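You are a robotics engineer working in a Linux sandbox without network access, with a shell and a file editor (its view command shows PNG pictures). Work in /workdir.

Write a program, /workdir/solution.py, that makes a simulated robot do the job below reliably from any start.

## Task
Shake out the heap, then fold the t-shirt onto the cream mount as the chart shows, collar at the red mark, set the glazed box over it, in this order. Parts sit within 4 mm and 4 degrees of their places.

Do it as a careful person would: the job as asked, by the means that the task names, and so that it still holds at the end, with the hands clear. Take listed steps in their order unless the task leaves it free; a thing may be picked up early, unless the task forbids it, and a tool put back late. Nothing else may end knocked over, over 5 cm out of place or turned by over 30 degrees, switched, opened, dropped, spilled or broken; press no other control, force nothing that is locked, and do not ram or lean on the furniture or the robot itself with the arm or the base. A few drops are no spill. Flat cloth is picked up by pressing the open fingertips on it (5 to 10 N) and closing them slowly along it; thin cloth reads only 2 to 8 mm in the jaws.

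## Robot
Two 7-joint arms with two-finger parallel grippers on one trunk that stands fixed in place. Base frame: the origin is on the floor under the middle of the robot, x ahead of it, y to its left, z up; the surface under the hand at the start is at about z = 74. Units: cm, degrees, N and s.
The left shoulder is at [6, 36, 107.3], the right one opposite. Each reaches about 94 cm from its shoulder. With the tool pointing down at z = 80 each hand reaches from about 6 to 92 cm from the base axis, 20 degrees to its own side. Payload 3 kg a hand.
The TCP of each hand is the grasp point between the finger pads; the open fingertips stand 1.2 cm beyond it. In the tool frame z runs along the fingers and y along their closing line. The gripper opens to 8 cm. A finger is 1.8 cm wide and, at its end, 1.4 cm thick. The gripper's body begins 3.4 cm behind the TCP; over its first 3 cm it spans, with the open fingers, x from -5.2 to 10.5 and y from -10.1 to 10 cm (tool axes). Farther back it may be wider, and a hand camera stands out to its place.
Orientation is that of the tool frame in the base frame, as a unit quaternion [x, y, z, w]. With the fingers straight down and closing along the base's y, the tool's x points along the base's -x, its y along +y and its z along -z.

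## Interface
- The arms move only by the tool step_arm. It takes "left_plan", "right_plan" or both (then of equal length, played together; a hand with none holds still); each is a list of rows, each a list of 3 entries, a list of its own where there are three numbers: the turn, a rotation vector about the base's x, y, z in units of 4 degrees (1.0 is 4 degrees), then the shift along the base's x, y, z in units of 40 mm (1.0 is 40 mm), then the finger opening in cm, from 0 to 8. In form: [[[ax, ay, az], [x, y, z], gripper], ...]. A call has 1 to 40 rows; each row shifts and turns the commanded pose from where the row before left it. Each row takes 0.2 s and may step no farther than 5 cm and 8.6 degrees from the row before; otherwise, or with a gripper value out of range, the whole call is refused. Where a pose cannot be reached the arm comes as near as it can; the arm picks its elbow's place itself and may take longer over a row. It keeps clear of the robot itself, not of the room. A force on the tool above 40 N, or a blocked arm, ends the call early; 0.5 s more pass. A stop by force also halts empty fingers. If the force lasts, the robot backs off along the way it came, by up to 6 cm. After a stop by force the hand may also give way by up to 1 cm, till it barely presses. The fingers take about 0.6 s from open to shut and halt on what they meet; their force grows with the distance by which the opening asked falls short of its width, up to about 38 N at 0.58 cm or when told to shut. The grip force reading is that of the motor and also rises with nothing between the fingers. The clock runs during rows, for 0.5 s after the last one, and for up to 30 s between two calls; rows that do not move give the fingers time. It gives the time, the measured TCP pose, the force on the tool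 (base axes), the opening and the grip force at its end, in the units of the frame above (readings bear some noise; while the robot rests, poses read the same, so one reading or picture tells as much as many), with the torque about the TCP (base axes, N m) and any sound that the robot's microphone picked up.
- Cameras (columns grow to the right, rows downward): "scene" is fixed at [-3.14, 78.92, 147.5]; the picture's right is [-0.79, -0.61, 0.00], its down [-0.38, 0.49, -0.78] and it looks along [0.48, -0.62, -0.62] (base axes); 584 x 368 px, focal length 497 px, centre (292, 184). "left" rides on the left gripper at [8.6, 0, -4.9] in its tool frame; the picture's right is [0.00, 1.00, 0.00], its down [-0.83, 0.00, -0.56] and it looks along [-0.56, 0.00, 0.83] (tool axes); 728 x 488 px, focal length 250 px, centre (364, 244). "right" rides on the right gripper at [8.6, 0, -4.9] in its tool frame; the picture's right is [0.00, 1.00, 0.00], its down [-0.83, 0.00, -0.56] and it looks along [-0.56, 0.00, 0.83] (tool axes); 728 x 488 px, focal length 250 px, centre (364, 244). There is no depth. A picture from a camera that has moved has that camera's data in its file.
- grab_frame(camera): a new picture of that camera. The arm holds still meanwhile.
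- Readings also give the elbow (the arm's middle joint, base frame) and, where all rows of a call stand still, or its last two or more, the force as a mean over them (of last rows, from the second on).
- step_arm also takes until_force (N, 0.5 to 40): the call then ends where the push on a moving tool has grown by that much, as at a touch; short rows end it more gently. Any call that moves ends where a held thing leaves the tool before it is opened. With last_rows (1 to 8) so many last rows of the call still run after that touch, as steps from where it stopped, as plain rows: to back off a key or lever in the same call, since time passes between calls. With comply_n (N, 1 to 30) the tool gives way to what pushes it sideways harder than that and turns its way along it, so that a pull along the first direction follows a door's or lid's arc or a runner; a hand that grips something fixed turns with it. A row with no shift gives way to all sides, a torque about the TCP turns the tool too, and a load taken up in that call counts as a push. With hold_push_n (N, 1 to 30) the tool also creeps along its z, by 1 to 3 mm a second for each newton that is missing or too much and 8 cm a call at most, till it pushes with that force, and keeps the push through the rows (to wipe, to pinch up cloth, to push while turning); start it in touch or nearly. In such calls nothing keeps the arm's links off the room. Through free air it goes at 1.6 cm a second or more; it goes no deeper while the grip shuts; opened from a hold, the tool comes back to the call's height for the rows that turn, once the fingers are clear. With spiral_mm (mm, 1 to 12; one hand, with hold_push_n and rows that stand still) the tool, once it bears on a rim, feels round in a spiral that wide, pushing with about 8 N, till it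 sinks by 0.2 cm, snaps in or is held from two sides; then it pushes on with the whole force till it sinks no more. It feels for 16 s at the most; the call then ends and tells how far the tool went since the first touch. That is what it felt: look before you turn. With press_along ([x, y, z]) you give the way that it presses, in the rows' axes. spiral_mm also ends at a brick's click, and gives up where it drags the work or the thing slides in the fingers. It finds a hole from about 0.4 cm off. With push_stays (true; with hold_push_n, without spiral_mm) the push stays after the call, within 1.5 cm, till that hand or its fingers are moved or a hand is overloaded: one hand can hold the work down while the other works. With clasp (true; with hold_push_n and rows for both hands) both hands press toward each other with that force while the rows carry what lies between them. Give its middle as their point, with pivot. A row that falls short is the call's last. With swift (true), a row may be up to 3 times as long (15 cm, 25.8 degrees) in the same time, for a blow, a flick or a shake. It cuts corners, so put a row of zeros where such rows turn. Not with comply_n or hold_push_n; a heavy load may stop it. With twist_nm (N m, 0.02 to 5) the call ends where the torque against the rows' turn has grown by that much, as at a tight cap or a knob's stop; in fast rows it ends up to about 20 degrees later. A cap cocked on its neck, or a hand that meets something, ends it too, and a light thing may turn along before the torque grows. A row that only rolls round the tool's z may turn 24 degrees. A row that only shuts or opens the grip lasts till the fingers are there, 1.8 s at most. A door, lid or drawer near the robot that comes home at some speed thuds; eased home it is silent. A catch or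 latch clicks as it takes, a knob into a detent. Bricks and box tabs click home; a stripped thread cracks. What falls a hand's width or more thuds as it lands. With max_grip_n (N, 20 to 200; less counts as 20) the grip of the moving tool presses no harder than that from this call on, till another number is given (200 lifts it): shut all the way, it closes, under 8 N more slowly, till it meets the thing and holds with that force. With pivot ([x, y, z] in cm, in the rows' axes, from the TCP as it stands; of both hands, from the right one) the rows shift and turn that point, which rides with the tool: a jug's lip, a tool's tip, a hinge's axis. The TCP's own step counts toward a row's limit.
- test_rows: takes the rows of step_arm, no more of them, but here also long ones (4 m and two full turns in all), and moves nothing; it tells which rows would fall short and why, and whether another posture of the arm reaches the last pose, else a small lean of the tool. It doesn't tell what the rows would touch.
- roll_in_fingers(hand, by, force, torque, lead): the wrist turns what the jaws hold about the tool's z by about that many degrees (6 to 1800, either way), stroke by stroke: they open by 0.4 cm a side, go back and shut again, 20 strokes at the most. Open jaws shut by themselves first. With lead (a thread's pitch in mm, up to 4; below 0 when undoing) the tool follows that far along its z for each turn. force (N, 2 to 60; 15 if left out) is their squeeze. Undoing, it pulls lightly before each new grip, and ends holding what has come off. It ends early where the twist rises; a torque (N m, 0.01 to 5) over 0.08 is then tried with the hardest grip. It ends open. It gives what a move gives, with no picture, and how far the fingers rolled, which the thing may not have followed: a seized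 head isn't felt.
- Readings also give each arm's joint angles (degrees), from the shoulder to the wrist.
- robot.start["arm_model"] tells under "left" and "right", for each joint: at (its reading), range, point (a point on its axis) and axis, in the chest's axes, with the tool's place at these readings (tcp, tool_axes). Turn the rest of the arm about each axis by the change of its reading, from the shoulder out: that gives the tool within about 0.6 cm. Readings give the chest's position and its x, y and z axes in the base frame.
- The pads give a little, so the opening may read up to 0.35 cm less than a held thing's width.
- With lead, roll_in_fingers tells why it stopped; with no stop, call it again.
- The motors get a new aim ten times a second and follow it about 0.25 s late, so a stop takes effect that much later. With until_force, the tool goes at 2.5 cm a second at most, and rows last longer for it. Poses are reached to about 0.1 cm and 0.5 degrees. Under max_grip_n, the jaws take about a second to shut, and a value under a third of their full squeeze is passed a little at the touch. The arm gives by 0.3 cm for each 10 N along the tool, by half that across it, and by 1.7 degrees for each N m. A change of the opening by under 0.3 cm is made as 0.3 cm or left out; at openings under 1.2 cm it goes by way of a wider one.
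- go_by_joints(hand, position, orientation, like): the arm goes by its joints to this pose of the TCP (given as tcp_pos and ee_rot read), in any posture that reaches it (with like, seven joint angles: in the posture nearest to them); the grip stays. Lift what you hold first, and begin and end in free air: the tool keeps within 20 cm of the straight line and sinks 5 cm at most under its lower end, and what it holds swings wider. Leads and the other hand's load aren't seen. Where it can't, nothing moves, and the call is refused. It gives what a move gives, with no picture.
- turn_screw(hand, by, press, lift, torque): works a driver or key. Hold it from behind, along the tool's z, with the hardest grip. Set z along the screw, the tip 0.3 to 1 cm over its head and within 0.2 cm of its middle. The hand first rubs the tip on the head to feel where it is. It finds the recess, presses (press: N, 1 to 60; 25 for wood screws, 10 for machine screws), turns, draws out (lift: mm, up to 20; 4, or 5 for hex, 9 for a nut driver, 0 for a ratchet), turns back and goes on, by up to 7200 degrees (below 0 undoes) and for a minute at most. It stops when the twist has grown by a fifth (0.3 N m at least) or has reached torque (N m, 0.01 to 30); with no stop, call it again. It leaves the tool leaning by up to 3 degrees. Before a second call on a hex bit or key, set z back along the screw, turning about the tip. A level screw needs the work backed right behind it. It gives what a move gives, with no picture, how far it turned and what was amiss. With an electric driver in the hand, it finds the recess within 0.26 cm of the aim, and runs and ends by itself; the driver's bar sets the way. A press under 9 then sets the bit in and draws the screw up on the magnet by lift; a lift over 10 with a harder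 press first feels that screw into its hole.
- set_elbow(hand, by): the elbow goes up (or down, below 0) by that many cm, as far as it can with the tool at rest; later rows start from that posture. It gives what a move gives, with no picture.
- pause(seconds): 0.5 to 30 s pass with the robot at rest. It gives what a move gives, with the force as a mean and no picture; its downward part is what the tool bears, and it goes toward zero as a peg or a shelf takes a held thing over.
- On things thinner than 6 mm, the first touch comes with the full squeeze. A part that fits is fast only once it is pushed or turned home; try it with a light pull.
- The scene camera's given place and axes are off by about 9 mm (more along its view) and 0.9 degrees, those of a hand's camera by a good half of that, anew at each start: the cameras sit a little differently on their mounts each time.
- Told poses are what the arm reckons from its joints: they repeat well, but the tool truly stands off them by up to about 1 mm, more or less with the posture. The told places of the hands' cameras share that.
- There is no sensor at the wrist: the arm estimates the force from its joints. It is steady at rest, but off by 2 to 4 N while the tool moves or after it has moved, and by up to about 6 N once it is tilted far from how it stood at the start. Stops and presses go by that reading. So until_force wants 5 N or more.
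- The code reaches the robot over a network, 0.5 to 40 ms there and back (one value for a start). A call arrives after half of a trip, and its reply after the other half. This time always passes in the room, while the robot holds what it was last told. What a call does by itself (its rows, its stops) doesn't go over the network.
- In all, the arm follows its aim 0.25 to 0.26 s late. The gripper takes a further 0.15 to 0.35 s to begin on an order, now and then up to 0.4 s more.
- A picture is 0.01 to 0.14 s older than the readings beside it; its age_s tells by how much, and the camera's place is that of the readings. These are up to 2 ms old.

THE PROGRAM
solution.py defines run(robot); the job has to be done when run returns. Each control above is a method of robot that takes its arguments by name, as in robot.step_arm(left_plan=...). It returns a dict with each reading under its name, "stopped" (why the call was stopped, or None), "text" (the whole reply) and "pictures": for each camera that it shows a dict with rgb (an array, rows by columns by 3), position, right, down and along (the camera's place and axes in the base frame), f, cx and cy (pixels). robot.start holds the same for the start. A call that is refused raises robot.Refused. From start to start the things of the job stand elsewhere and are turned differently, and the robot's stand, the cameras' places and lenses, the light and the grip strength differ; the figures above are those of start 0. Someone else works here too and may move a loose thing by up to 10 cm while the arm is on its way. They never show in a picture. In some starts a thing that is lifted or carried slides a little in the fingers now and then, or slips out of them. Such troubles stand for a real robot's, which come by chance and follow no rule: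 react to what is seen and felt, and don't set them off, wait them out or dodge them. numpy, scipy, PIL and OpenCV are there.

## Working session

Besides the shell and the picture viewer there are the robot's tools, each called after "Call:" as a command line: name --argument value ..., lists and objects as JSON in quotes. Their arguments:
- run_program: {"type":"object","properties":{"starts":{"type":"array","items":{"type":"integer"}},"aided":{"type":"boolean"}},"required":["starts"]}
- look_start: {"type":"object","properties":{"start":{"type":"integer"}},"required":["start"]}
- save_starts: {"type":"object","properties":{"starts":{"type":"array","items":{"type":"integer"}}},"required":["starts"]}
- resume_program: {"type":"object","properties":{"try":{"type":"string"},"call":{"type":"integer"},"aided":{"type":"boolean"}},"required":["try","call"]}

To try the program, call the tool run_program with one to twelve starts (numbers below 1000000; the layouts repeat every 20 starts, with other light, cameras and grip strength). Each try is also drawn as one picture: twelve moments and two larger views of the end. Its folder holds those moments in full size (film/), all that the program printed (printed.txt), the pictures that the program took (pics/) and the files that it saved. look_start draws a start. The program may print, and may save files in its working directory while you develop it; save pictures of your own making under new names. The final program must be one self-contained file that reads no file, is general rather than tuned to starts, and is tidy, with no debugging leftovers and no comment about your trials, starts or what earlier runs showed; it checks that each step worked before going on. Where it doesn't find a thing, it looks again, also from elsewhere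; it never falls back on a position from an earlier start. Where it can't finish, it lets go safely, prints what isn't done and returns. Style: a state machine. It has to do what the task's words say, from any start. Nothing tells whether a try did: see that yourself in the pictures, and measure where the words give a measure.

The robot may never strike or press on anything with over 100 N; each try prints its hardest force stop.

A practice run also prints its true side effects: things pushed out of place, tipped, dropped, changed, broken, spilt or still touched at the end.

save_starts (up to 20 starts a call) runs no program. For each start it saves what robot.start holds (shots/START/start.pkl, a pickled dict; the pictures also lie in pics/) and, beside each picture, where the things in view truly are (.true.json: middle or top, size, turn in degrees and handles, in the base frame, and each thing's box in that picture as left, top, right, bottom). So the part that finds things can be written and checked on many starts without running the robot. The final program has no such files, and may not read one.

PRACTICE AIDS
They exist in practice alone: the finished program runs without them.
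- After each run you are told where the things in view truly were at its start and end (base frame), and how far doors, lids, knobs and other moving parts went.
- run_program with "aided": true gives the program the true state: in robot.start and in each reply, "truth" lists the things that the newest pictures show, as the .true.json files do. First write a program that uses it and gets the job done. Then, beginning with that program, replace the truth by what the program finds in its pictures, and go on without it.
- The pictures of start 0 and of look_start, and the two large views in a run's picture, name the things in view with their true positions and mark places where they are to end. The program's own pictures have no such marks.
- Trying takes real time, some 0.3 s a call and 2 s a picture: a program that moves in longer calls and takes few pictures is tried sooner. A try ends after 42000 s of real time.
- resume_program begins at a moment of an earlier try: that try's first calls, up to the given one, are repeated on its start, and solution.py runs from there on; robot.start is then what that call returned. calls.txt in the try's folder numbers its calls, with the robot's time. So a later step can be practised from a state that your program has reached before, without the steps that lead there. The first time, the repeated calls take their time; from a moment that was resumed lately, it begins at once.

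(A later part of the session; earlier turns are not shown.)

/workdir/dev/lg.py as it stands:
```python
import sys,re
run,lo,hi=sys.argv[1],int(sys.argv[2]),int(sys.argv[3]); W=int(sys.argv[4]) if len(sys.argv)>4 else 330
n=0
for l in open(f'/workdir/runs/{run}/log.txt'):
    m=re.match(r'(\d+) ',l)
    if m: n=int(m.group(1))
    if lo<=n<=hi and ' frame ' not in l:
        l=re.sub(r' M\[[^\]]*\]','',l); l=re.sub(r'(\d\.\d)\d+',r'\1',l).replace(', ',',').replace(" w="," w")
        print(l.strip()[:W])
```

View /workdir/runs/024_start927/film.png

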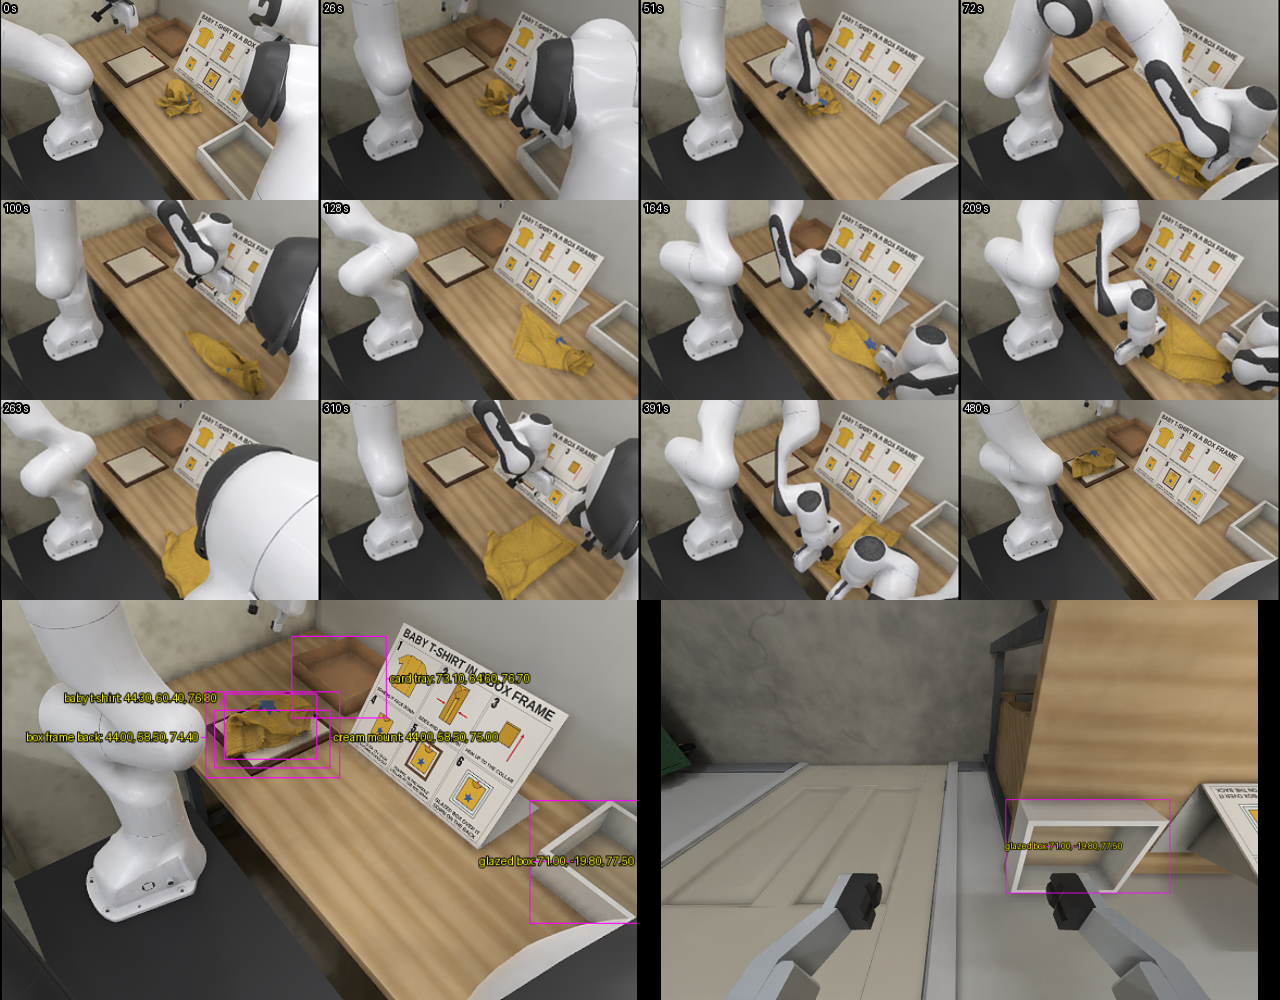

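View /workdir/runs/024_start904/film.png

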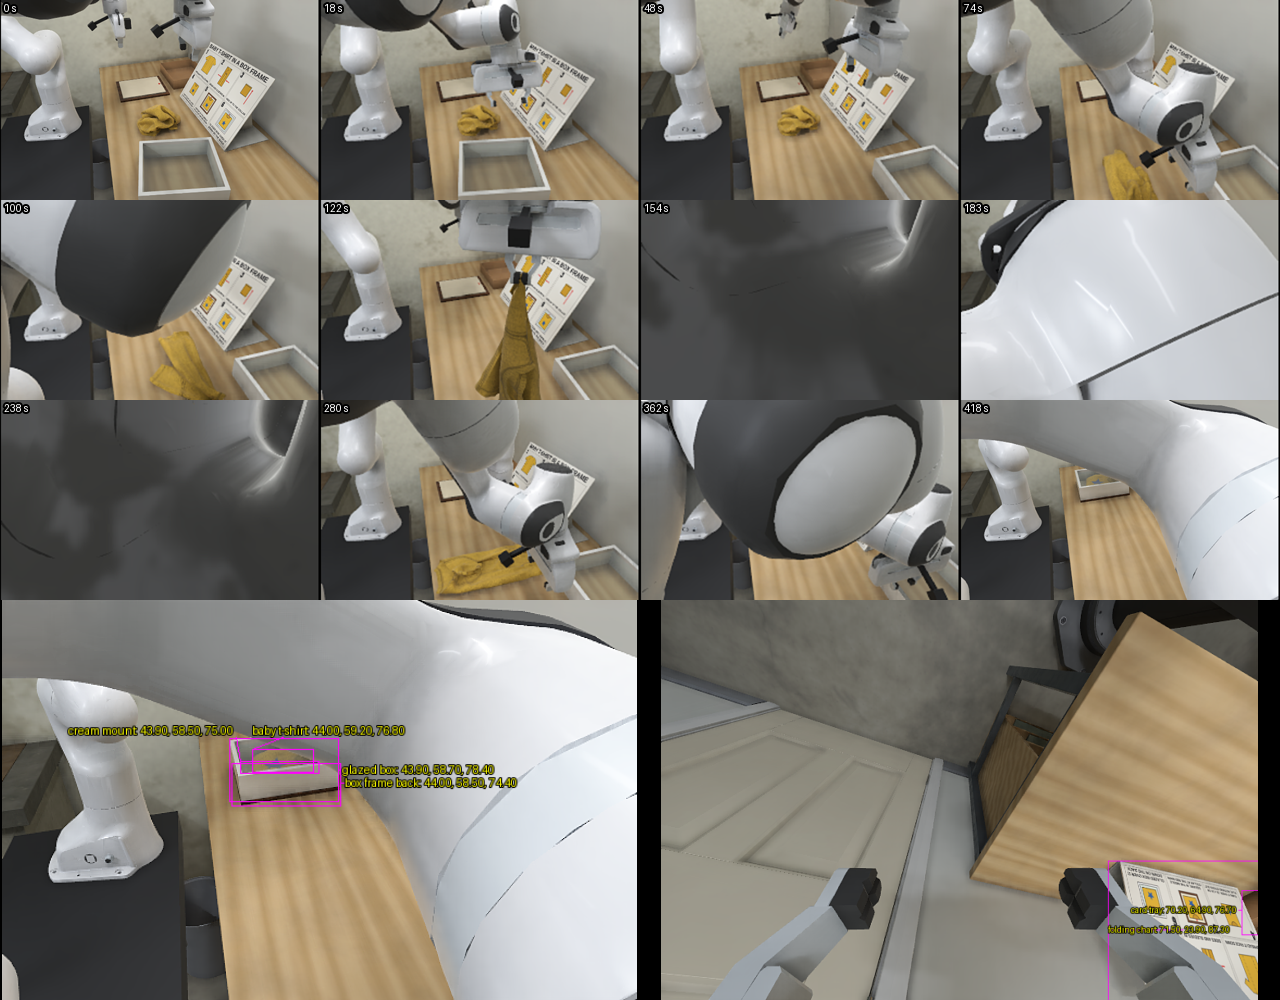

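```bash
cd /workdir; echo 907; python3 dev/lg.py 024_start907 64 69 330;  python3 dev/lg.py 024_start907 193 197 300; python3 dev/lg.py 024_start907 208 212 300; python3 dev/lg.py 024_start907 284 300 330; echo 919; python3 dev/lg.py 024_start919 56 61 330
```

```text
907
64 t=114.4 w2086 n=7 [] l [51.4,25.6,87.4] F[0.8,0.3,-0.5] g2.5/0 J[-60,26,70,139,-36,43,38] E13 | r [51.5,-25.6,87.4] F[-2.9,0.3,-0.4] g2.6/0 J[-58,24,68,139,-33,42,36] E12
STATE sort_out
65 t=116.4 w2102 n=6 ['swift'] l [45.0,43.9,104.0] F[0.3,0.2,-0.7] g7.9/0 J[-127,48,122,145,-42,70,22] E22 | r [44.0,0.0,104.2] F[0.1,-0.8,-0.1] g7.9/0 J[-31,27,78,112,-10,78,53] E12
STATE lay_by_hem
67 t=118.4 w2109 n=7 ['swift'] l [53.9,41.9,110.9] F[-0.9,0.7,-1.6] g7.9/0 J[-110,36,115,125,-34,75,19] E17 | r [53.9,-42.0,111.0] F[-0.7,3.4,-1.5] g7.9/0 J[-105,44,113,124,-41,80,24] E21
68 t=122.9 w2121 n=0 ['hand','position','orientation','like'] l [53.9,41.9,110.9] F[-0.4,0.7,-3.0] g7.9/0 J[-7,-13,0,127,0,66,-7] E0
69 t=126.9 w2131 n=0 ['hand','position','orientation','like'] r [54.0,-41.9,111.0] F[0.5,2.1,-2.1] g7.9/0 J[-7,-12,0,127,0,66,-7] E0
TROUBLE the hands can't get at the cloth l [54.0,41.9,111.0,0.3,0.2,-0.1] F[-0.1,1.1,-2.6] g7.9/0 | r [54.0,-42.0,111.0,0.3,0.2,-0.1] F[0.5,2.1,-2.1] g7.9/0
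193 t=421.5 w5897 n=0 ['hand','position','orientation','like'] r [49.9,-15.9,87.9] F[-0.8,0.9,0.5] g7.9/0 J[-51,31,73,137,-46,43,56] E16
194 test right hand would fall short: row 19 (row 19: the arm would meet the robot's body; short by 1.3 cm and 0.0 degrees; another posture of the arm reaches the last pose)
195 test left hand would fall short: row 19 (row 19: the arm would meet the robot's body; short by 0.6 cm and 0.0 degrees; another posture of the arm reaches the last pose)
right hand would fall short: row 19 (row 19: the arm would meet the robot's body; short by 1.3 cm and 0.0 degrees; another posture of th
196 test left hand would fall short: row 19 (row 19: the arm would meet the robot's body; short by 0.7 cm and 0.0 degrees; another posture of the arm reaches the last pose)
right hand would fall short: row 19 (row 19: the arm would meet the robot's body; short by 1.4 cm and 0.0 degrees; another posture of th
197 test left hand would fall short: row 19 (row 19: the arm would meet the robot's body; short by 0.7 cm and 0.0 degrees; another posture of the arm reaches the last pose)
right hand would fall short: row 19 (row 19: the arm would meet the robot's body; short by 1.4 cm and 0.0 degrees; another posture of th
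TROUBLE the hands can't get at the cloth l [50.1,16.2,88.0,-0.0,-0.1,-0.3] F[-0.4,3.4,-1.8] g7.9/0 | r [50.0,-15.9,88.0,0.2,0.3,-0.2] F[-0.8,0.9,0.5] g7.9/0
208 t=445.8 w5970 n=0 ['hand','position','orientation','like'] r [49.9,-16.0,88.0] F[-0.4,1.7,-1.5] g7.9/0 J[-51,31,73,138,-46,43,56] E16
209 test right hand would fall short: row 19 (row 19: the arm would meet the robot's body; short by 0.4 cm and 0.0 degrees; another posture of the arm reaches the last pose)
210 test right hand would fall short: row 19 (row 19: the arm would meet the robot's body; short by 0.4 cm and 0.0 degrees; another posture of the arm reaches the last pose)
211 test right hand would fall short: row 19 (row 19: the arm would meet the robot's body; short by 0.4 cm and 0.0 degrees; another posture of the arm reaches the last pose)
212 test right hand would fall short: row 19 (row 19: the arm would meet the robot's body; short by 0.4 cm and 0.0 degrees; another posture of the arm reaches the last pose)
TROUBLE the hands can't get at the cloth l [50.0,16.0,88.0,0.3,0.3,-0.1] F[1.2,3.6,0.3] g8.0/0 | r [50.0,-16.1,88.0,-0.2,0.5,0.3] F[-0.4,1.7,-1.5] g7.9/0
284 t=576.0 w7510 n=9 ['swift'] l [50.1,58.6,97.2] F[-0.6,0.4,-1.4] g7.9/0 J[-29,9,5,119,-10,72,-19] E1 | r [44.9,-44.0,104.1] F[0.6,1.2,0.0] g7.9/0 J[1,-25,-12,148,-6,56,-7] E3
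286 t=577.3 w7513 n=2 ['swift'] r [42.9,-49.4,105.9] F[0.0,-0.1,-1.4] g7.9/0 J[1,-28,-20,147,-10,60,-32] E5
287 t=580.2 w7518 n=11 ['swift'] l [47.0,-5.4,104.2] F[0.8,0.5,-0.4] g7.9/0 J[10,21,36,98,4,80,44] E5
289 t=582.2 w7523 n=6 ['swift'] l [41.1,4.9,86.3] F[-0.1,0.4,-0.2] g3.9/0 J[4,21,32,127,6,58,32] E5
291 t=583.4 w7526 n=3 ['swift'] l [40.9,4.9,84.2] F[-1.5,1.3,-1.6] g3.9/0 J[9,16,30,138,-3,36,41] E4
292 t=585.9 w7531 n=7 [] l [40.9,4.9,81.3] F[-1.4,-0.7,0.4] g1.1/42 J[11,21,27,138,-6,32,43] E5
293 t=590.5 w7547 n=20 [] l [41.1,41.9,81.8] F[1.2,1.8,-3.3] g1.1/42 J[-17,6,7,158,-8,27,-2] E1 ['stops so far: 1,the hardest at 40 N','stopped in row 20 (left hand): the force on the tool passed its limit at 40 N (the readings are from after the stop); the commanded pose is now the measured one']
TROUBLE stopped in row 20 (left hand): the force on the tool passed its limit at 40 N (the readings are from after the stop); the commanded pose is now the measured one l [41.1,41.9,81.8,0.2,9.8,1.3] F[1.2,1.8,-3.3] g1.1/42 | r [43.0,-49.4,105.9,20.3,0.1,-0.1] F[-0.6,0.5,-1.3] g7.9/0
294 t=593.0 w7554 n=6 [] l [41.0,41.9,87.9] F[0.5,2.1,-0.3] g3.4/0 J[-16,-6,8,158,-3,38,-6] E-0 | r [42.9,-49.4,108.4] F[-0.2,0.5,0.0] g3.5/0 J[1,-29,-19,144,-10,64,-32] E6 ['stops so far: 1,the hardest at 40 N']
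295 t=593.9 w7556 n=2 [] r [42.9,-49.4,108.4] F[-0.2,0.5,-0.1] g3.5/0 J[1,-29,-19,144,-10,64,-32] E6 ['stops so far: 1,the hardest at 40 N']
296 t=594.9 w7558 n=2 [] l [41.0,41.9,88.0] F[0.4,1.9,-0.5] g3.4/0 J[-16,-7,8,158,-3,38,-6] E-0 ['stops so far: 1,the hardest at 40 N']
STATE check_box
297 t=597.3 w7562 n=9 ['swift'] l [47.1,-5.3,102.2] F[-0.2,1.9,-1.0] g8.0/0 J[14,21,31,100,5,78,43] E4 ['stops so far: 1,the hardest at 40 N']
299 t=599.7 w7568 n=8 ['swift'] l [43.2,38.5,98.1] F[-1.5,-0.6,-0.7] g8.0/0 J[-12,-10,8,141,0,71,-4] E-1 ['stops so far: 1,the hardest at 40 N']
919
56 t=97.5 w1834 n=7 [] l [56.4,24.1,87.5] F[1.5,-2.2,1.0] g2.5/0 J[-49,32,62,128,-38,48,38] E14 | r [56.4,-24.1,87.4] F[1.6,0.1,-0.8] g2.5/0 J[-48,31,60,128,-36,47,38] E14
STATE sort_out
57 t=99.5 w1838 n=6 ['swift'] l [49.9,43.9,104.0] F[0.0,-0.3,0.0] g7.9/0 J[-121,36,116,138,-36,65,18] E17 | r [49.1,0.0,104.3] F[0.8,-1.2,-1.1] g7.9/0 J[-23,33,71,101,-15,83,52] E13
STATE lay_by_hem
59 t=101.5 w1844 n=7 ['swift'] l [53.9,42.0,111.0] F[1.1,2.0,0.9] g7.9/0 J[-114,32,117,125,-30,73,16] E15 | r [54.0,-42.0,110.9] F[2.4,0.2,0.3] g7.9/0 J[-106,42,113,124,-39,78,23] E20
60 t=105.9 w1856 n=0 ['hand','position','orientation','like'] l [54.0,42.0,110.9] F[-0.5,-1.1,2.3] g7.9/0 J[-7,-12,0,127,0,66,-7] E-0
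61 t=110.3 w1867 n=0 ['hand','position','orientation','like'] r [54.0,-42.0,110.8] F[0.2,0.2,-1.8] g7.9/0 J[-7,-13,0,127,0,65,-7] E0
TROUBLE the hands can't get at the cloth l [54.0,42.0,111.0,0.0,0.0,0.0] F[1.0,-1.8,1.5] g7.9/0 | r [54.0,-42.0,110.8,-0.1,-0.1,0.2] F[0.2,0.2,-1.8] g7.9/0
```

```bash
cd /workdir; echo 927; python3 dev/lg.py 024_start927 170 222 330; echo 905;  python3 dev/lg.py 024_start905 108 117 400; echo 903; python3 dev/lg.py 024_start903 217 224 330
```

```text
927
170 test right hand would fall short: row 19 (row 19: the arm would meet the robot's body; short by 0.3 cm and 0.0 degrees; another posture of the arm reaches the last pose)
171 test left hand would fall short: row 19 (row 19: the arm would meet the robot's body; short by 1.3 cm and 0.0 degrees; another posture of the arm reaches the last pose)
right hand would fall short: row 19 (row 19: the arm would meet the robot's body; short by 0.3 cm and 0.0 degrees; another posture of th
172 test every row is in reach
173 t=378.4 w5655 n=17 [] l [27.7,4.0,82.2] F[2.1,-0.8,0.6] g5.2/0 J[-33,35,72,155,-85,30,32] E20 | r [28.5,-9.5,82.2] F[2.0,0.0,-2.3] g5.1/0 J[-49,38,76,161,-89,30,10] E22
176 t=379.6 w5670 n=3 [] l [27.7,4.1,76.3] F[-0.2,-0.7,1.8] g5.2/0 J[-21,44,58,150,-101,32,42] E23 | r [28.6,-9.3,76.2] F[1.3,0.2,-1.8] g5.1/0 J[-35,46,60,155,-106,32,20] E25
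177 t=391.1 w5987 n=10 ['hold_push_n'] l [27.8,3.9,75.6] F[2.8,1.5,7.4] g0.1/13 J[-20,45,56,149,-103,33,44] E23 | r [28.6,-9.2,75.6] F[2.8,1.6,7.8] g0.3/41 J[-34,48,58,154,-107,33,21] E25
180 t=397.8 w6160 n=21 [] l [45.2,6.3,77.1] F[1.5,-0.5,1.7] g0.1/13 J[-26,46,55,137,-113,39,35] E22 | r [47.7,-6.8,77.1] F[1.2,0.9,-1.5] g0.3/41 J[27,32,0,124,-130,0,58] E4
183 t=400.7 w6234 n=9 [] l [48.3,15.7,89.1] F[2.1,-0.6,1.7] g1.9/0 J[-58,20,74,148,-86,18,9] E12 | r [50.8,-15.3,89.1] F[0.6,1.9,-0.9] g1.9/0 J[48,19,-34,126,-132,-19,55] E-2
STATE smooth_collar
184 t=402.4 w6238 n=8 ['swift'] l [47.5,23.8,93.4] F[0.5,-1.3,1.1] g8.0/0 J[-95,27,107,154,-66,36,6] E15 | r [49.5,-12.3,91.9] F[1.5,2.9,-2.4] g8.0/0 J[73,28,-48,113,-162,-33,119] E-8 ['right hand out of reach,approached as far as the arm can: row 2 (row 2: joint 5,6,7 at its end (1 is at the shoulder); short by 2.1 cm and 10.0 
186 t=403.6 w6243 n=19 ['swift'] l [47.2,27.1,95.1] F[0.7,0.0,1.1] g7.0/0 J[-102,33,112,153,-61,45,8] E16 | r [49.1,-12.0,91.5] F[1.1,0.8,-0.3] g6.9/0 J[74,28,-50,114,-160,-32,120] E-8 ['right hand out of reach,approached as far as the arm can: row 1 (row 1: joint 6,7 at its end (1 is at the shoulder); short by 1.6 cm and 10.0 d
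187 t=404.3 w6245 n=13 [] l [47.1,28.4,95.8] F[1.9,-1.0,0.4] g7.0/0 J[-104,35,114,153,-59,48,9] E17 | r [49.3,-11.8,91.0] F[1.4,0.9,0.3] g6.9/0 J[75,30,-51,114,-156,-33,120] E-9 ['right hand out of reach,approached as far as the arm can: row 1 (row 1: joint 6,7 at its end (1 is at the shoulder); short by 0.6 cm and 3.0 degrees)'
TROUBLE a hand did not reach its place l [47.1,28.5,95.9,-45.5,-4.2,12.6] F[1.9,-1.0,0.4] g7.0/0 | r [49.3,-11.9,91.0,71.9,-4.6,-18.1] F[1.4,0.9,0.3] g6.9/0
188 t=405.6 w6249 n=6 [] l [47.1,28.5,97.0] F[0.2,0.9,-0.7] g3.5/0 J[-105,37,116,153,-58,50,8] E18 | r [49.3,-11.8,91.5] F[3.9,2.0,-2.0] g3.5/0 J[76,29,-52,114,-156,-33,120] E-8 ['right hand out of reach,approached as far as the arm can: row 2 (row 2: joint 6,7 at its end (1 is at the shoulder); short by 0.7 cm and 0.0 degrees)'
189 t=406.7 w6251 n=3 [] r [49.2,-19.9,91.6] F[0.6,2.5,-0.7] g3.5/0 J[77,26,-65,125,-145,-30,97] E-9
190 t=407.6 w6254 n=2 [] l [47.0,28.5,97.0] F[0.2,-0.1,2.1] g3.5/0 J[-106,37,116,153,-58,50,8] E18
191 t=408.6 w6257 n=5 ['swift'] l [48.4,31.0,99.8] F[1.4,1.0,1.1] g3.5/0 J[-108,38,118,148,-52,56,9] E18 | r [49.7,-22.8,93.7] F[0.6,0.0,-2.2] g3.5/0 J[69,21,-56,121,-162,-33,119] E-7 ['right hand out of reach,approached as far as the arm can: row 1 (row 1: joint 5,6,7 at its end (1 is at the shoulder); short by 2.4 cm and 6.0 d
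192 t=413.2 w6270 n=0 ['hand','position','orientation','like'] l [48.4,31.0,99.8] F[2.6,0.0,-0.2] g3.5/0 J[19,-19,-11,152,-17,39,-16] E2
193 t=417.3 w6280 n=0 ['hand','position','orientation','like'] r [49.7,-22.7,93.7] F[3.0,2.1,-2.3] g3.5/0 J[35,-7,-20,153,-30,20,-22] E2
STATE smooth_collar
194 t=419.0 w6284 n=6 ['swift'] l [45.4,44.0,104.0] F[2.6,-0.6,0.5] g7.9/0 J[8,-24,-19,147,-9,56,-4] E4 | r [44.6,0.0,104.2] F[0.3,-0.1,1.6] g7.9/0 J[39,8,-1,110,14,79,33] E-0
196 t=420.2 w6289 n=3 ['swift'] l [45.5,43.9,103.9] F[1.5,-1.2,0.8] g7.9/0 J[8,-24,-18,147,-10,56,-4] E4 | r [41.5,-1.8,92.2] F[1.7,-0.2,1.3] g7.9/0 J[39,12,0,125,16,62,30] E-0
198 t=421.3 w6293 n=3 [] l [45.5,44.0,104.0] F[1.1,-1.7,1.1] g7.9/0 J[8,-24,-19,147,-9,56,-4] E4 | r [49.5,-1.9,92.2] F[0.2,0.0,1.4] g7.9/0 J[36,21,-2,110,14,68,27] E-0
200 t=425.1 w6368 n=16 ['swift'] l [45.4,44.0,103.9] F[1.1,-1.5,1.6] g6.9/0 J[8,-25,-18,148,-9,56,-4] E4 | r [51.9,0.1,81.3] F[1.2,1.9,-2.0] g6.9/0 J[43,28,-5,127,-15,14,41] E-0
STATE smooth_collar
201 t=426.8 w6392 n=6 ['swift'] l [45.4,43.9,104.0] F[-1.1,0.2,0.9] g7.9/0 J[8,-24,-19,148,-9,56,-4] E4 | r [44.6,0.0,104.4] F[1.4,0.1,0.6] g7.9/0 J[34,8,4,110,13,79,34] E0
203 t=428.0 w6396 n=3 ['swift'] l [45.6,44.0,103.9] F[1.0,0.7,1.3] g7.9/0 J[8,-24,-18,147,-9,56,-4] E4 | r [42.3,-1.7,92.0] F[-0.3,0.6,1.4] g7.9/0 J[34,13,5,123,14,62,30] E0
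205 t=429.1 w6400 n=3 [] l [45.4,44.0,104.0] F[-1.0,-1.1,2.2] g7.9/0 J[8,-25,-19,148,-9,56,-5] E4 | r [50.3,-1.6,92.2] F[1.4,-1.4,1.6] g7.9/0 J[31,23,3,108,12,68,28] E0
STATE carry_shirt
207 t=430.3 w6405 n=3 ['swift'] l [45.4,43.9,104.0] F[1.3,-1.0,0.7] g7.9/0 J[8,-25,-18,148,-9,56,-4] E4 | r [44.5,0.0,104.3] F[-0.4,-0.1,1.1] g7.9/0 J[33,8,6,111,13,79,34] E0
209 t=432.4 w6411 n=8 ['swift'] l [50.0,58.4,97.2] F[-0.7,-2.0,0.6] g7.9/0 J[2,10,-27,120,-5,71,-23] E-2 | r [45.5,-44.0,103.9] F[1.9,0.3,-0.9] g7.9/0 J[10,-24,-21,147,-10,56,-4] E5
211 test every row is in reach
212 t=435.2 w6420 n=10 ['swift'] l [43.4,5.2,82.7] F[1.4,-0.1,1.2] g4.9/0 J[35,16,6,144,26,13,27] E-1 | r [45.5,-44.0,104.0] F[2.7,0.7,-1.7] g4.9/0 J[10,-25,-21,147,-10,56,-3] E5
214 t=436.4 w6436 n=3 [] l [43.4,5.1,76.7] F[2.2,-2.2,3.7] g4.9/0 J[31,26,10,141,30,5,22] E0
215 t=440.1 w6568 n=10 ['hold_push_n'] l [43.6,4.8,76.0] F[-0.3,-2.3,7.1] g0.4/41 J[32,28,10,140,29,4,22] E0
217 t=441.0 w6600 n=2 [] l [43.5,4.9,76.3] F[2.7,-1.8,1.8] g0.4/41 J[32,27,10,141,29,4,23] E0
218 t=448.9 w6814 n=37 [] l [44.3,64.2,77.9] F[1.5,0.2,2.6] g0.4/42 J[-25,24,-10,140,13,17,-46] E-3
220 t=451.8 w6871 n=12 [] l [44.2,67.1,89.4] F[2.5,-2.2,-1.1] g5.9/0 J[-24,8,-15,138,4,34,-42] E-1
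STATE centre_shirt
221 t=453.7 w6875 n=3 ['swift'] l [50.0,58.4,97.2] F[1.5,-1.1,0.8] g7.9/0 J[-13,9,-11,120,-8,71,-20] E-1 | r [45.4,-44.0,103.9] F[2.7,-0.2,-0.8] g7.9/0 J[10,-25,-20,148,-11,56,-3] E5
905
108 t=248.7 w3890 n=8 [] l [29.2,-22.7,78.5] F[0.0,0.8,-0.7] g2.5/0 J[-76,-51,138,101,52,54,35] E-13 | r [51.0,-16.6,78.7] F[0.6,1.6,0.2] g2.6/0 J[-17,31,36,131,-26,36,40] E10 ['left hand out of reach,approached as far as the arm can: row 5 (row 5: the arm would meet the other arm; short by 0.4 cm and 0.0 degrees)']
STATE sort_out
109 t=250.9 w3896 n=14 ['swift'] l [29.6,-20.5,87.5] F[2.2,0.4,-0.1] g8.0/0 J[-78,-35,140,108,38,55,42] E-10 | r [50.3,-15.2,88.5] F[-0.6,0.9,0.9] g7.9/0 J[-24,18,48,131,-12,48,32] E7 ['left hand out of reach,approached as far as the arm can: row 3 (row 3: the arm would meet the other arm; short by 4.0 cm and 1.0 degrees)']
111 t=251.7 w3900 n=9 ['swift'] l [29.9,-20.0,87.7] F[1.0,0.1,0.2] g8.0/0 J[-78,-35,139,109,38,55,41] E-10 | r [49.7,-18.8,90.4] F[-0.3,-0.6,-0.2] g7.9/0 J[-27,9,47,136,-4,46,23] E4 ['left hand out of reach,approached as far as the arm can: row 1 (row 1: the arm would meet the other arm; short by 6.3 cm and 1.0 degrees)']
113 t=252.5 w3904 n=11 ['swift'] l [29.8,-19.9,87.7] F[0.8,0.7,-0.2] g8.0/0 J[-78,-34,139,109,38,55,41] E-10 | r [49.1,-16.9,91.9] F[-0.3,0.7,-0.2] g7.9/0 J[-25,8,48,135,-2,50,24] E3 ['left hand out of reach,approached as far as the arm can: row 1 (row 1: the arm would meet the other arm; short by 6.8 cm and 1.0 degrees)']
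115 t=256.0 w3915 n=13 ['swift'] l [30.0,-19.2,87.8] F[1.0,-0.7,-1.8] g8.0/0 J[-77,-34,138,110,38,54,41] E-10 | r [49.1,-17.2,92.0] F[1.5,-0.3,0.4] g7.9/0 J[92,15,-70,134,23,53,5] E-8 ['left hand out of reach,approached as far as the arm can: row 1 (row 1: the arm would meet the other arm; short by 3.7 cm and 1.0 degrees)','stops so far: 1','stopped in row 2 (left hand): the arm was blocked (arm n
TROUBLE stopped in row 2 (left hand): the arm was blocked (arm near the other arm); the commanded pose is now the measured one l [30.0,-19.3,87.9,0.3,9.1,0.4] F[1.0,-0.7,-1.8] g8.0/0 | r [49.2,-17.2,92.1,0.3,10.8,0.1] F[1.5,-0.3,0.4] g7.9/0
116 t=259.0 w3923 n=10 [] l [29.9,-13.3,90.3] F[1.8,0.3,-1.1] g3.5/0 J[-72,-23,133,122,32,51,40] E-9 | r [49.1,-18.1,94.5] F[-1.1,1.4,0.7] g3.5/0 J[104,16,-84,134,24,57,4] E-9 ['left hand out of reach,approached as far as the arm can: row 6 (row 6: the arm would meet the other arm; short by 2.5 cm and 0.0 degrees)','stops so far: 1']
117 t=260.0 w3925 n=2 [] r [49.1,-19.9,94.5] F[0.0,0.8,-0.3] g3.5/0 J[106,15,-87,135,22,57,2] E-8 ['stops so far: 1']
903
218 t=475.4 w6902 n=3 ['swift'] l [41.1,4.9,84.1] F[1.6,0.7,1.2] g4.0/0 J[9,16,30,138,-3,36,41] E4
219 t=477.9 w6909 n=7 [] l [41.0,4.9,81.3] F[0.3,0.4,1.9] g1.1/42 J[11,21,27,138,-7,32,43] E5
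220 t=482.4 w6927 n=20 [] l [40.8,41.9,81.6] F[-1.1,-0.1,2.3] g1.1/42 J[-18,6,8,158,-6,26,-4] E1
221 t=487.5 w6946 n=40 [] l [41.7,28.0,98.1] F[1.3,-1.4,0.1] g0.0/32 J[3,10,34,132,-44,102,63] E3 ['stopped in row 23 (left hand): the held thing left the tool; the commanded pose is now the measured one']
TROUBLE stopped in row 23 (left hand): the held thing left the tool; the commanded pose is now the measured one l [41.8,28.0,98.2,-0.1,10.0,69.6] F[1.3,-1.4,0.1] g0.0/32 | r [43.0,-49.5,106.0,20.1,0.2,-0.3] F[0.7,1.3,-1.1] g7.9/0
222 t=489.8 w6952 n=5 [] l [41.7,28.0,100.6] F[1.9,-0.3,-1.1] g3.4/0 J[3,6,34,132,-43,104,60] E2 | r [43.0,-49.4,108.5] F[0.1,-0.7,0.3] g3.4/0 J[2,-30,-20,144,-11,64,-31] E6
223 t=490.7 w6954 n=2 [] r [43.0,-49.4,108.5] F[0.2,-0.8,0.2] g3.4/0 J[2,-30,-20,144,-11,64,-31] E6
224 t=491.7 w6956 n=2 [] l [41.7,28.0,100.6] F[2.1,-0.4,-1.2] g3.4/0 J[3,6,34,132,-43,104,60] E2
STATE check_box
```

```bash
cd /workdir; grep -a "^66 frame" runs/024_start907/log.txt | cut -c1-420; grep -a "^58 frame" runs/024_start919/log.txt | cut -c1-420; echo; for r in 917 919 904; do echo $r; grep -a -A14 "STATE carry_shirt" runs/024_start$r/log.txt | grep -a "hold_push\|frame left\|frame right" | cut -c1-400; done; python3 dev/lg.py 024_start917 160 168 300
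```

```text
66 frame right [{'centre': [47.7, -1.6, 75.0], 'corners': [[33.5, 4.1, 74.4], [45.8, -13.5, 75.7], [53.1, -16.6, 74.8], [53.3, 19.1, 74.6]], 'top_z': 79.8, 'own_corners': [[34.4, 4.7, 74.2], [51.7, 18.3, 75.0], [37.2, 2.1, 75.5], [50.8, -12.9, 74.1]], 'lies_open': 0.49, 'neck': [48.1, -13.5, 77.7]}, {'centre': [71.5, -19.4, 77.5], 'yaw': -180.0, 'tilt': 0}, {'centre': [44.0, 58.5, 75.0], 'yaw': -90.0, 'tilt': 0}]
58 frame right [{'centre': [53.0, 0.0, 75.0], 'corners': [[47.2, 15.7, 74.2], [44.8, -7.5, 74.3], [55.8, -16.8, 75.6], [60.0, 15.1, 75.4]], 'top_z': 78.3, 'own_corners': [[56.8, 16.7, 74.2], [58.6, 15.2, 74.2], [55.2, -11.7, 74.4], [40.6, -2.1, 74.9]], 'lies_open': 0.45, 'neck': [56.9, -15.5, 74.7]}, {'centre': [76.6, -19.5, 77.5], 'yaw': 180.0, 'tilt': 0}, {'centre': [49.0, 58.5, 75.0], 'yaw': -90.0, 'tilt': 0}]

917
225 frame right [{'centre': [49.2, -0.4, 75.4], 'corners': [[42.1, 7.3, 76.0], [41.5, -7.9, 75.4], [58.2, -6.6, 76.0], [56.6, 8.1, 75.5]], 'top_z': 77.8, 'own_corners': [[55.2, 3.8, 74.4], [54.7, -3.6, 75.4], [47.1, -5.7, 74.9], [52.4, 4.8, 74.7]], 'lies_open': 0.3, 'neck': [58.8, -0.3, 74.2]}, {'centre': [71.7, -19.6, 77.5], 'yaw': 0.0, 'tilt': 0}, {'centre': [44.0, 58.5, 75.0], 'yaw': -90.0, 'ti
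227 frame left [{'centre': [49.2, -0.4, 75.4], 'corners': [[42.1, 7.3, 76.0], [41.5, -7.9, 75.4], [58.2, -6.6, 76.0], [56.6, 8.1, 75.5]], 'top_z': 77.8, 'own_corners': [[55.2, 3.8, 74.4], [54.7, -3.6, 75.4], [47.1, -5.7, 74.9], [52.4, 4.8, 74.7]], 'lies_open': 0.3, 'neck': [58.8, -0.3, 74.2]}, {'centre': [71.7, -19.6, 77.5], 'yaw': 0.0, 'tilt': 0}, {'centre': [44.0, 58.5, 75.0], 'yaw': -90.0, 'til
233 frame left [{'centre': [49.2, -0.4, 75.4], 'corners': [[42.1, 7.3, 76.0], [41.5, -7.9, 75.4], [58.2, -6.6, 76.0], [56.6, 8.1, 75.5]], 'top_z': 77.8, 'own_corners': [[55.2, 3.8, 74.4], [54.7, -3.6, 75.4], [47.1, -5.7, 74.9], [52.4, 4.8, 74.7]], 'lies_open': 0.3, 'neck': [58.8, -0.3, 74.2]}, {'centre': [71.7, -19.6, 77.5], 'yaw': 0.0, 'tilt': 0}]
235 t=500.9 w=6400 n=10 ['hold_push_n'] l [49.6, 6.17, 76.21] F[-0.4, 0.7, 8.2] M[-0.21, 0.08, -0.07] g0.43/32 J[16, 32, 16, 133, 7, 10, 24] E4 
236 frame left [{'centre': [49.3, 0.4, 75.3], 'corners': [[42.5, 8.0, 76.0], [41.7, -7.0, 76.2], [57.5, -6.2, 75.7], [56.6, 8.6, 76.0]], 'top_z': 78.1, 'own_corners': [[55.3, 4.5, 74.4], [54.8, -3.2, 75.4], [47.1, -5.2, 75.0], [52.6, 5.4, 74.5]], 'lies_open': 0.29, 'neck': [58.7, 0.9, 74.2]}, {'centre': [71.7, -19.6, 77.5], 'yaw': 0.0, 'tilt': 0}]
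919
174 frame right [{'centre': [54.7, -1.9, 75.3], 'corners': [[45.8, 5.0, 75.7], [49.3, -11.0, 75.7], [63.0, -9.1, 74.4], [59.6, 8.0, 74.8]], 'top_z': 78.1, 'own_corners': [[60.9, 0.3, 75.2], [61.6, -3.8, 74.7], [59.6, -1.7, 75.2], [57.1, -2.7, 75.6]], 'lies_open': 0.3, 'neck': [62.9, 1.2, 74.8]}, {'centre': [76.6, -19.5, 77.5], 'yaw': 180.0, 'tilt': 0}, {'centre': [49.0, 58.5, 75.0], 'yaw': -90.0, 
176 frame left [{'centre': [54.7, -1.9, 75.3], 'corners': [[45.8, 5.0, 75.7], [49.3, -11.0, 75.7], [63.0, -9.1, 74.4], [59.6, 8.0, 74.8]], 'top_z': 78.1, 'own_corners': [[60.9, 0.3, 75.2], [61.6, -3.8, 74.7], [59.6, -1.7, 75.2], [57.1, -2.7, 75.6]], 'lies_open': 0.3, 'neck': [62.9, 1.2, 74.8]}, {'centre': [76.6, -19.5, 77.5], 'yaw': 180.0, 'tilt': 0}, {'centre': [49.0, 58.5, 75.0], 'yaw': -90.0, '
182 frame left [{'centre': [54.7, -1.9, 75.3], 'corners': [[45.8, 5.0, 75.7], [49.3, -11.0, 75.7], [63.0, -9.1, 74.4], [59.6, 8.0, 74.8]], 'top_z': 78.1, 'own_corners': [[60.9, 0.3, 75.2], [61.6, -3.8, 74.7], [59.6, -1.7, 75.2], [57.1, -2.7, 75.6]], 'lies_open': 0.3, 'neck': [62.9, 1.2, 74.8]}, {'centre': [76.6, -19.5, 77.5], 'yaw': 180.0, 'tilt': 0}]
184 t=360.2 w=5045 n=10 ['hold_push_n'] l [53.82, 4.47, 75.94] F[-0.2, -1.4, 7.5] M[-0.07, 0.08, -0.06] g0.79/10 J[18, 36, 14, 125, 2, 12, 37] E4 
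185 frame left [{'centre': [54.7, -1.0, 75.2], 'corners': [[46.4, 5.8, 76.3], [49.3, -9.9, 75.9], [63.0, -8.1, 74.4], [61.8, 7.4, 75.8]], 'top_z': 78.1, 'own_corners': [[60.7, 1.7, 75.1], [61.5, -2.8, 74.7], [59.5, -0.7, 75.2], [57.0, -1.3, 75.4]], 'lies_open': 0.28, 'neck': [62.6, 2.8, 74.7]}, {'centre': [76.6, -19.5, 77.5], 'yaw': 180.0, 'tilt': 0}]
904
158 frame right [{'centre': [50.5, 0.2, 75.3], 'corners': [[43.0, 7.5, 75.4], [43.5, -7.8, 75.2], [57.7, -7.6, 74.2], [58.2, 8.2, 75.7]], 'top_z': 77.3, 'own_corners': [[57.0, 3.7, 74.4], [56.5, -2.5, 75.1], [52.0, 5.2, 75.8], [55.2, -2.5, 75.3]], 'lies_open': 0.29, 'neck': [59.4, 0.3, 74.3]}, {'centre': [71.5, -19.7, 77.5], 'yaw': -180.0, 'tilt': 0}, {'centre': [44.0, 58.5, 75.0], 'yaw': -90.0, '
160 frame left [{'centre': [50.5, 0.2, 75.3], 'corners': [[43.0, 7.5, 75.4], [43.5, -7.8, 75.2], [57.7, -7.6, 74.2], [58.2, 8.2, 75.7]], 'top_z': 77.3, 'own_corners': [[57.0, 3.7, 74.4], [56.5, -2.5, 75.1], [52.0, 5.2, 75.8], [55.2, -2.5, 75.3]], 'lies_open': 0.29, 'neck': [59.4, 0.3, 74.3]}, {'centre': [71.5, -19.7, 77.5], 'yaw': -180.0, 'tilt': 0}, {'centre': [44.0, 58.5, 75.0], 'yaw': -90.0, 't
166 frame left [{'centre': [50.5, 0.2, 75.3], 'corners': [[43.0, 7.5, 75.4], [43.5, -7.8, 75.2], [57.7, -7.6, 74.2], [58.2, 8.2, 75.7]], 'top_z': 77.3, 'own_corners': [[57.0, 3.7, 74.4], [56.5, -2.5, 75.1], [52.0, 5.2, 75.8], [55.2, -2.5, 75.3]], 'lies_open': 0.29, 'neck': [59.4, 0.3, 74.3]}, {'centre': [71.5, -19.7, 77.5], 'yaw': -180.0, 'tilt': 0}]
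168 t=343.1 w=4940 n=10 ['hold_push_n'] l [50.36, 5.9, 76.23] F[0.6, -2.9, 8.6] M[0.11, 0.1, -0.18] g0.73/32 J[17, 32, 15, 132, 6, 10, 28] E3 
169 frame left [{'centre': [50.6, 1.6, 75.3], 'corners': [[44.2, 8.8, 75.0], [43.8, -6.4, 75.4], [57.9, -5.8, 74.2], [56.8, 10.1, 76.3]], 'top_z': 78.1, 'own_corners': [[56.6, 5.8, 74.4], [56.5, -0.6, 75.1], [52.0, 6.0, 75.6], [55.2, -0.7, 75.4]], 'lies_open': 0.25, 'neck': [59.2, 2.4, 74.2]}, {'centre': [71.5, -19.7, 77.5], 'yaw': -180.0, 'tilt': 0}]
160 t=361.2 w4770 n=5 ['swift'] l [50.4,16.0,87.9] F[-0.4,0.3,0.2] g8.0/0 J[7,9,16,140,-5,32,28] E1 | r [50.5,-15.9,88.0] F[-0.9,-0.7,1.1] g8.0/0 J[8,9,16,140,-5,31,28] E1
161 t=363.5 w4778 n=0 ['hand','position','orientation','like'] l [50.5,16.1,87.9] F[-0.9,-0.3,-2.3] g8.0/0 J[-50,31,72,136,-46,43,56] E16
162 t=365.9 w4784 n=0 ['hand','position','orientation','like'] r [50.5,-15.9,88.0] F[-2.1,0.4,-0.6] g8.0/0 J[-50,31,72,137,-47,43,57] E16
163 test every row is in reach
164 t=368.0 w4791 n=8 [] l [34.4,17.6,82.0] F[-0.4,2.2,-1.2] g3.6/0 J[-57,20,75,162,-56,22,66] E13 | r [52.8,11.1,81.9] F[-1.3,-1.1,-0.3] g3.6/0 J[2,60,53,90,-43,62,72] E14
167 t=369.2 w4807 n=3 [] l [34.4,17.6,75.9] F[-0.2,-0.2,0.4] g3.6/0 J[-32,30,46,155,-79,20,83] E16 | r [52.8,11.0,76.0] F[-2.4,-0.3,0.9] g3.6/0 J[5,65,48,88,-46,58,72] E14
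168 t=372.1 w4885 n=10 ['hold_push_n'] l [34.4,17.6,75.5] F[0.4,-2.4,7.2] g0.2/32 J[-31,31,44,155,-82,19,84] E16 | r [52.8,11.0,75.6] F[-1.6,-0.9,7.1] g0.0/24 J[6,65,48,88,-46,57,72] E14
TROUBLE the cloth is not between the fingers l [34.4,17.6,75.5,-5.6,0.6,-1.9] F[0.4,-2.4,7.2] g0.2/32 | r [52.9,11.1,75.7,-5.8,9.5,-1.3] F[-1.6,-0.9,7.1] g0.0/24
```

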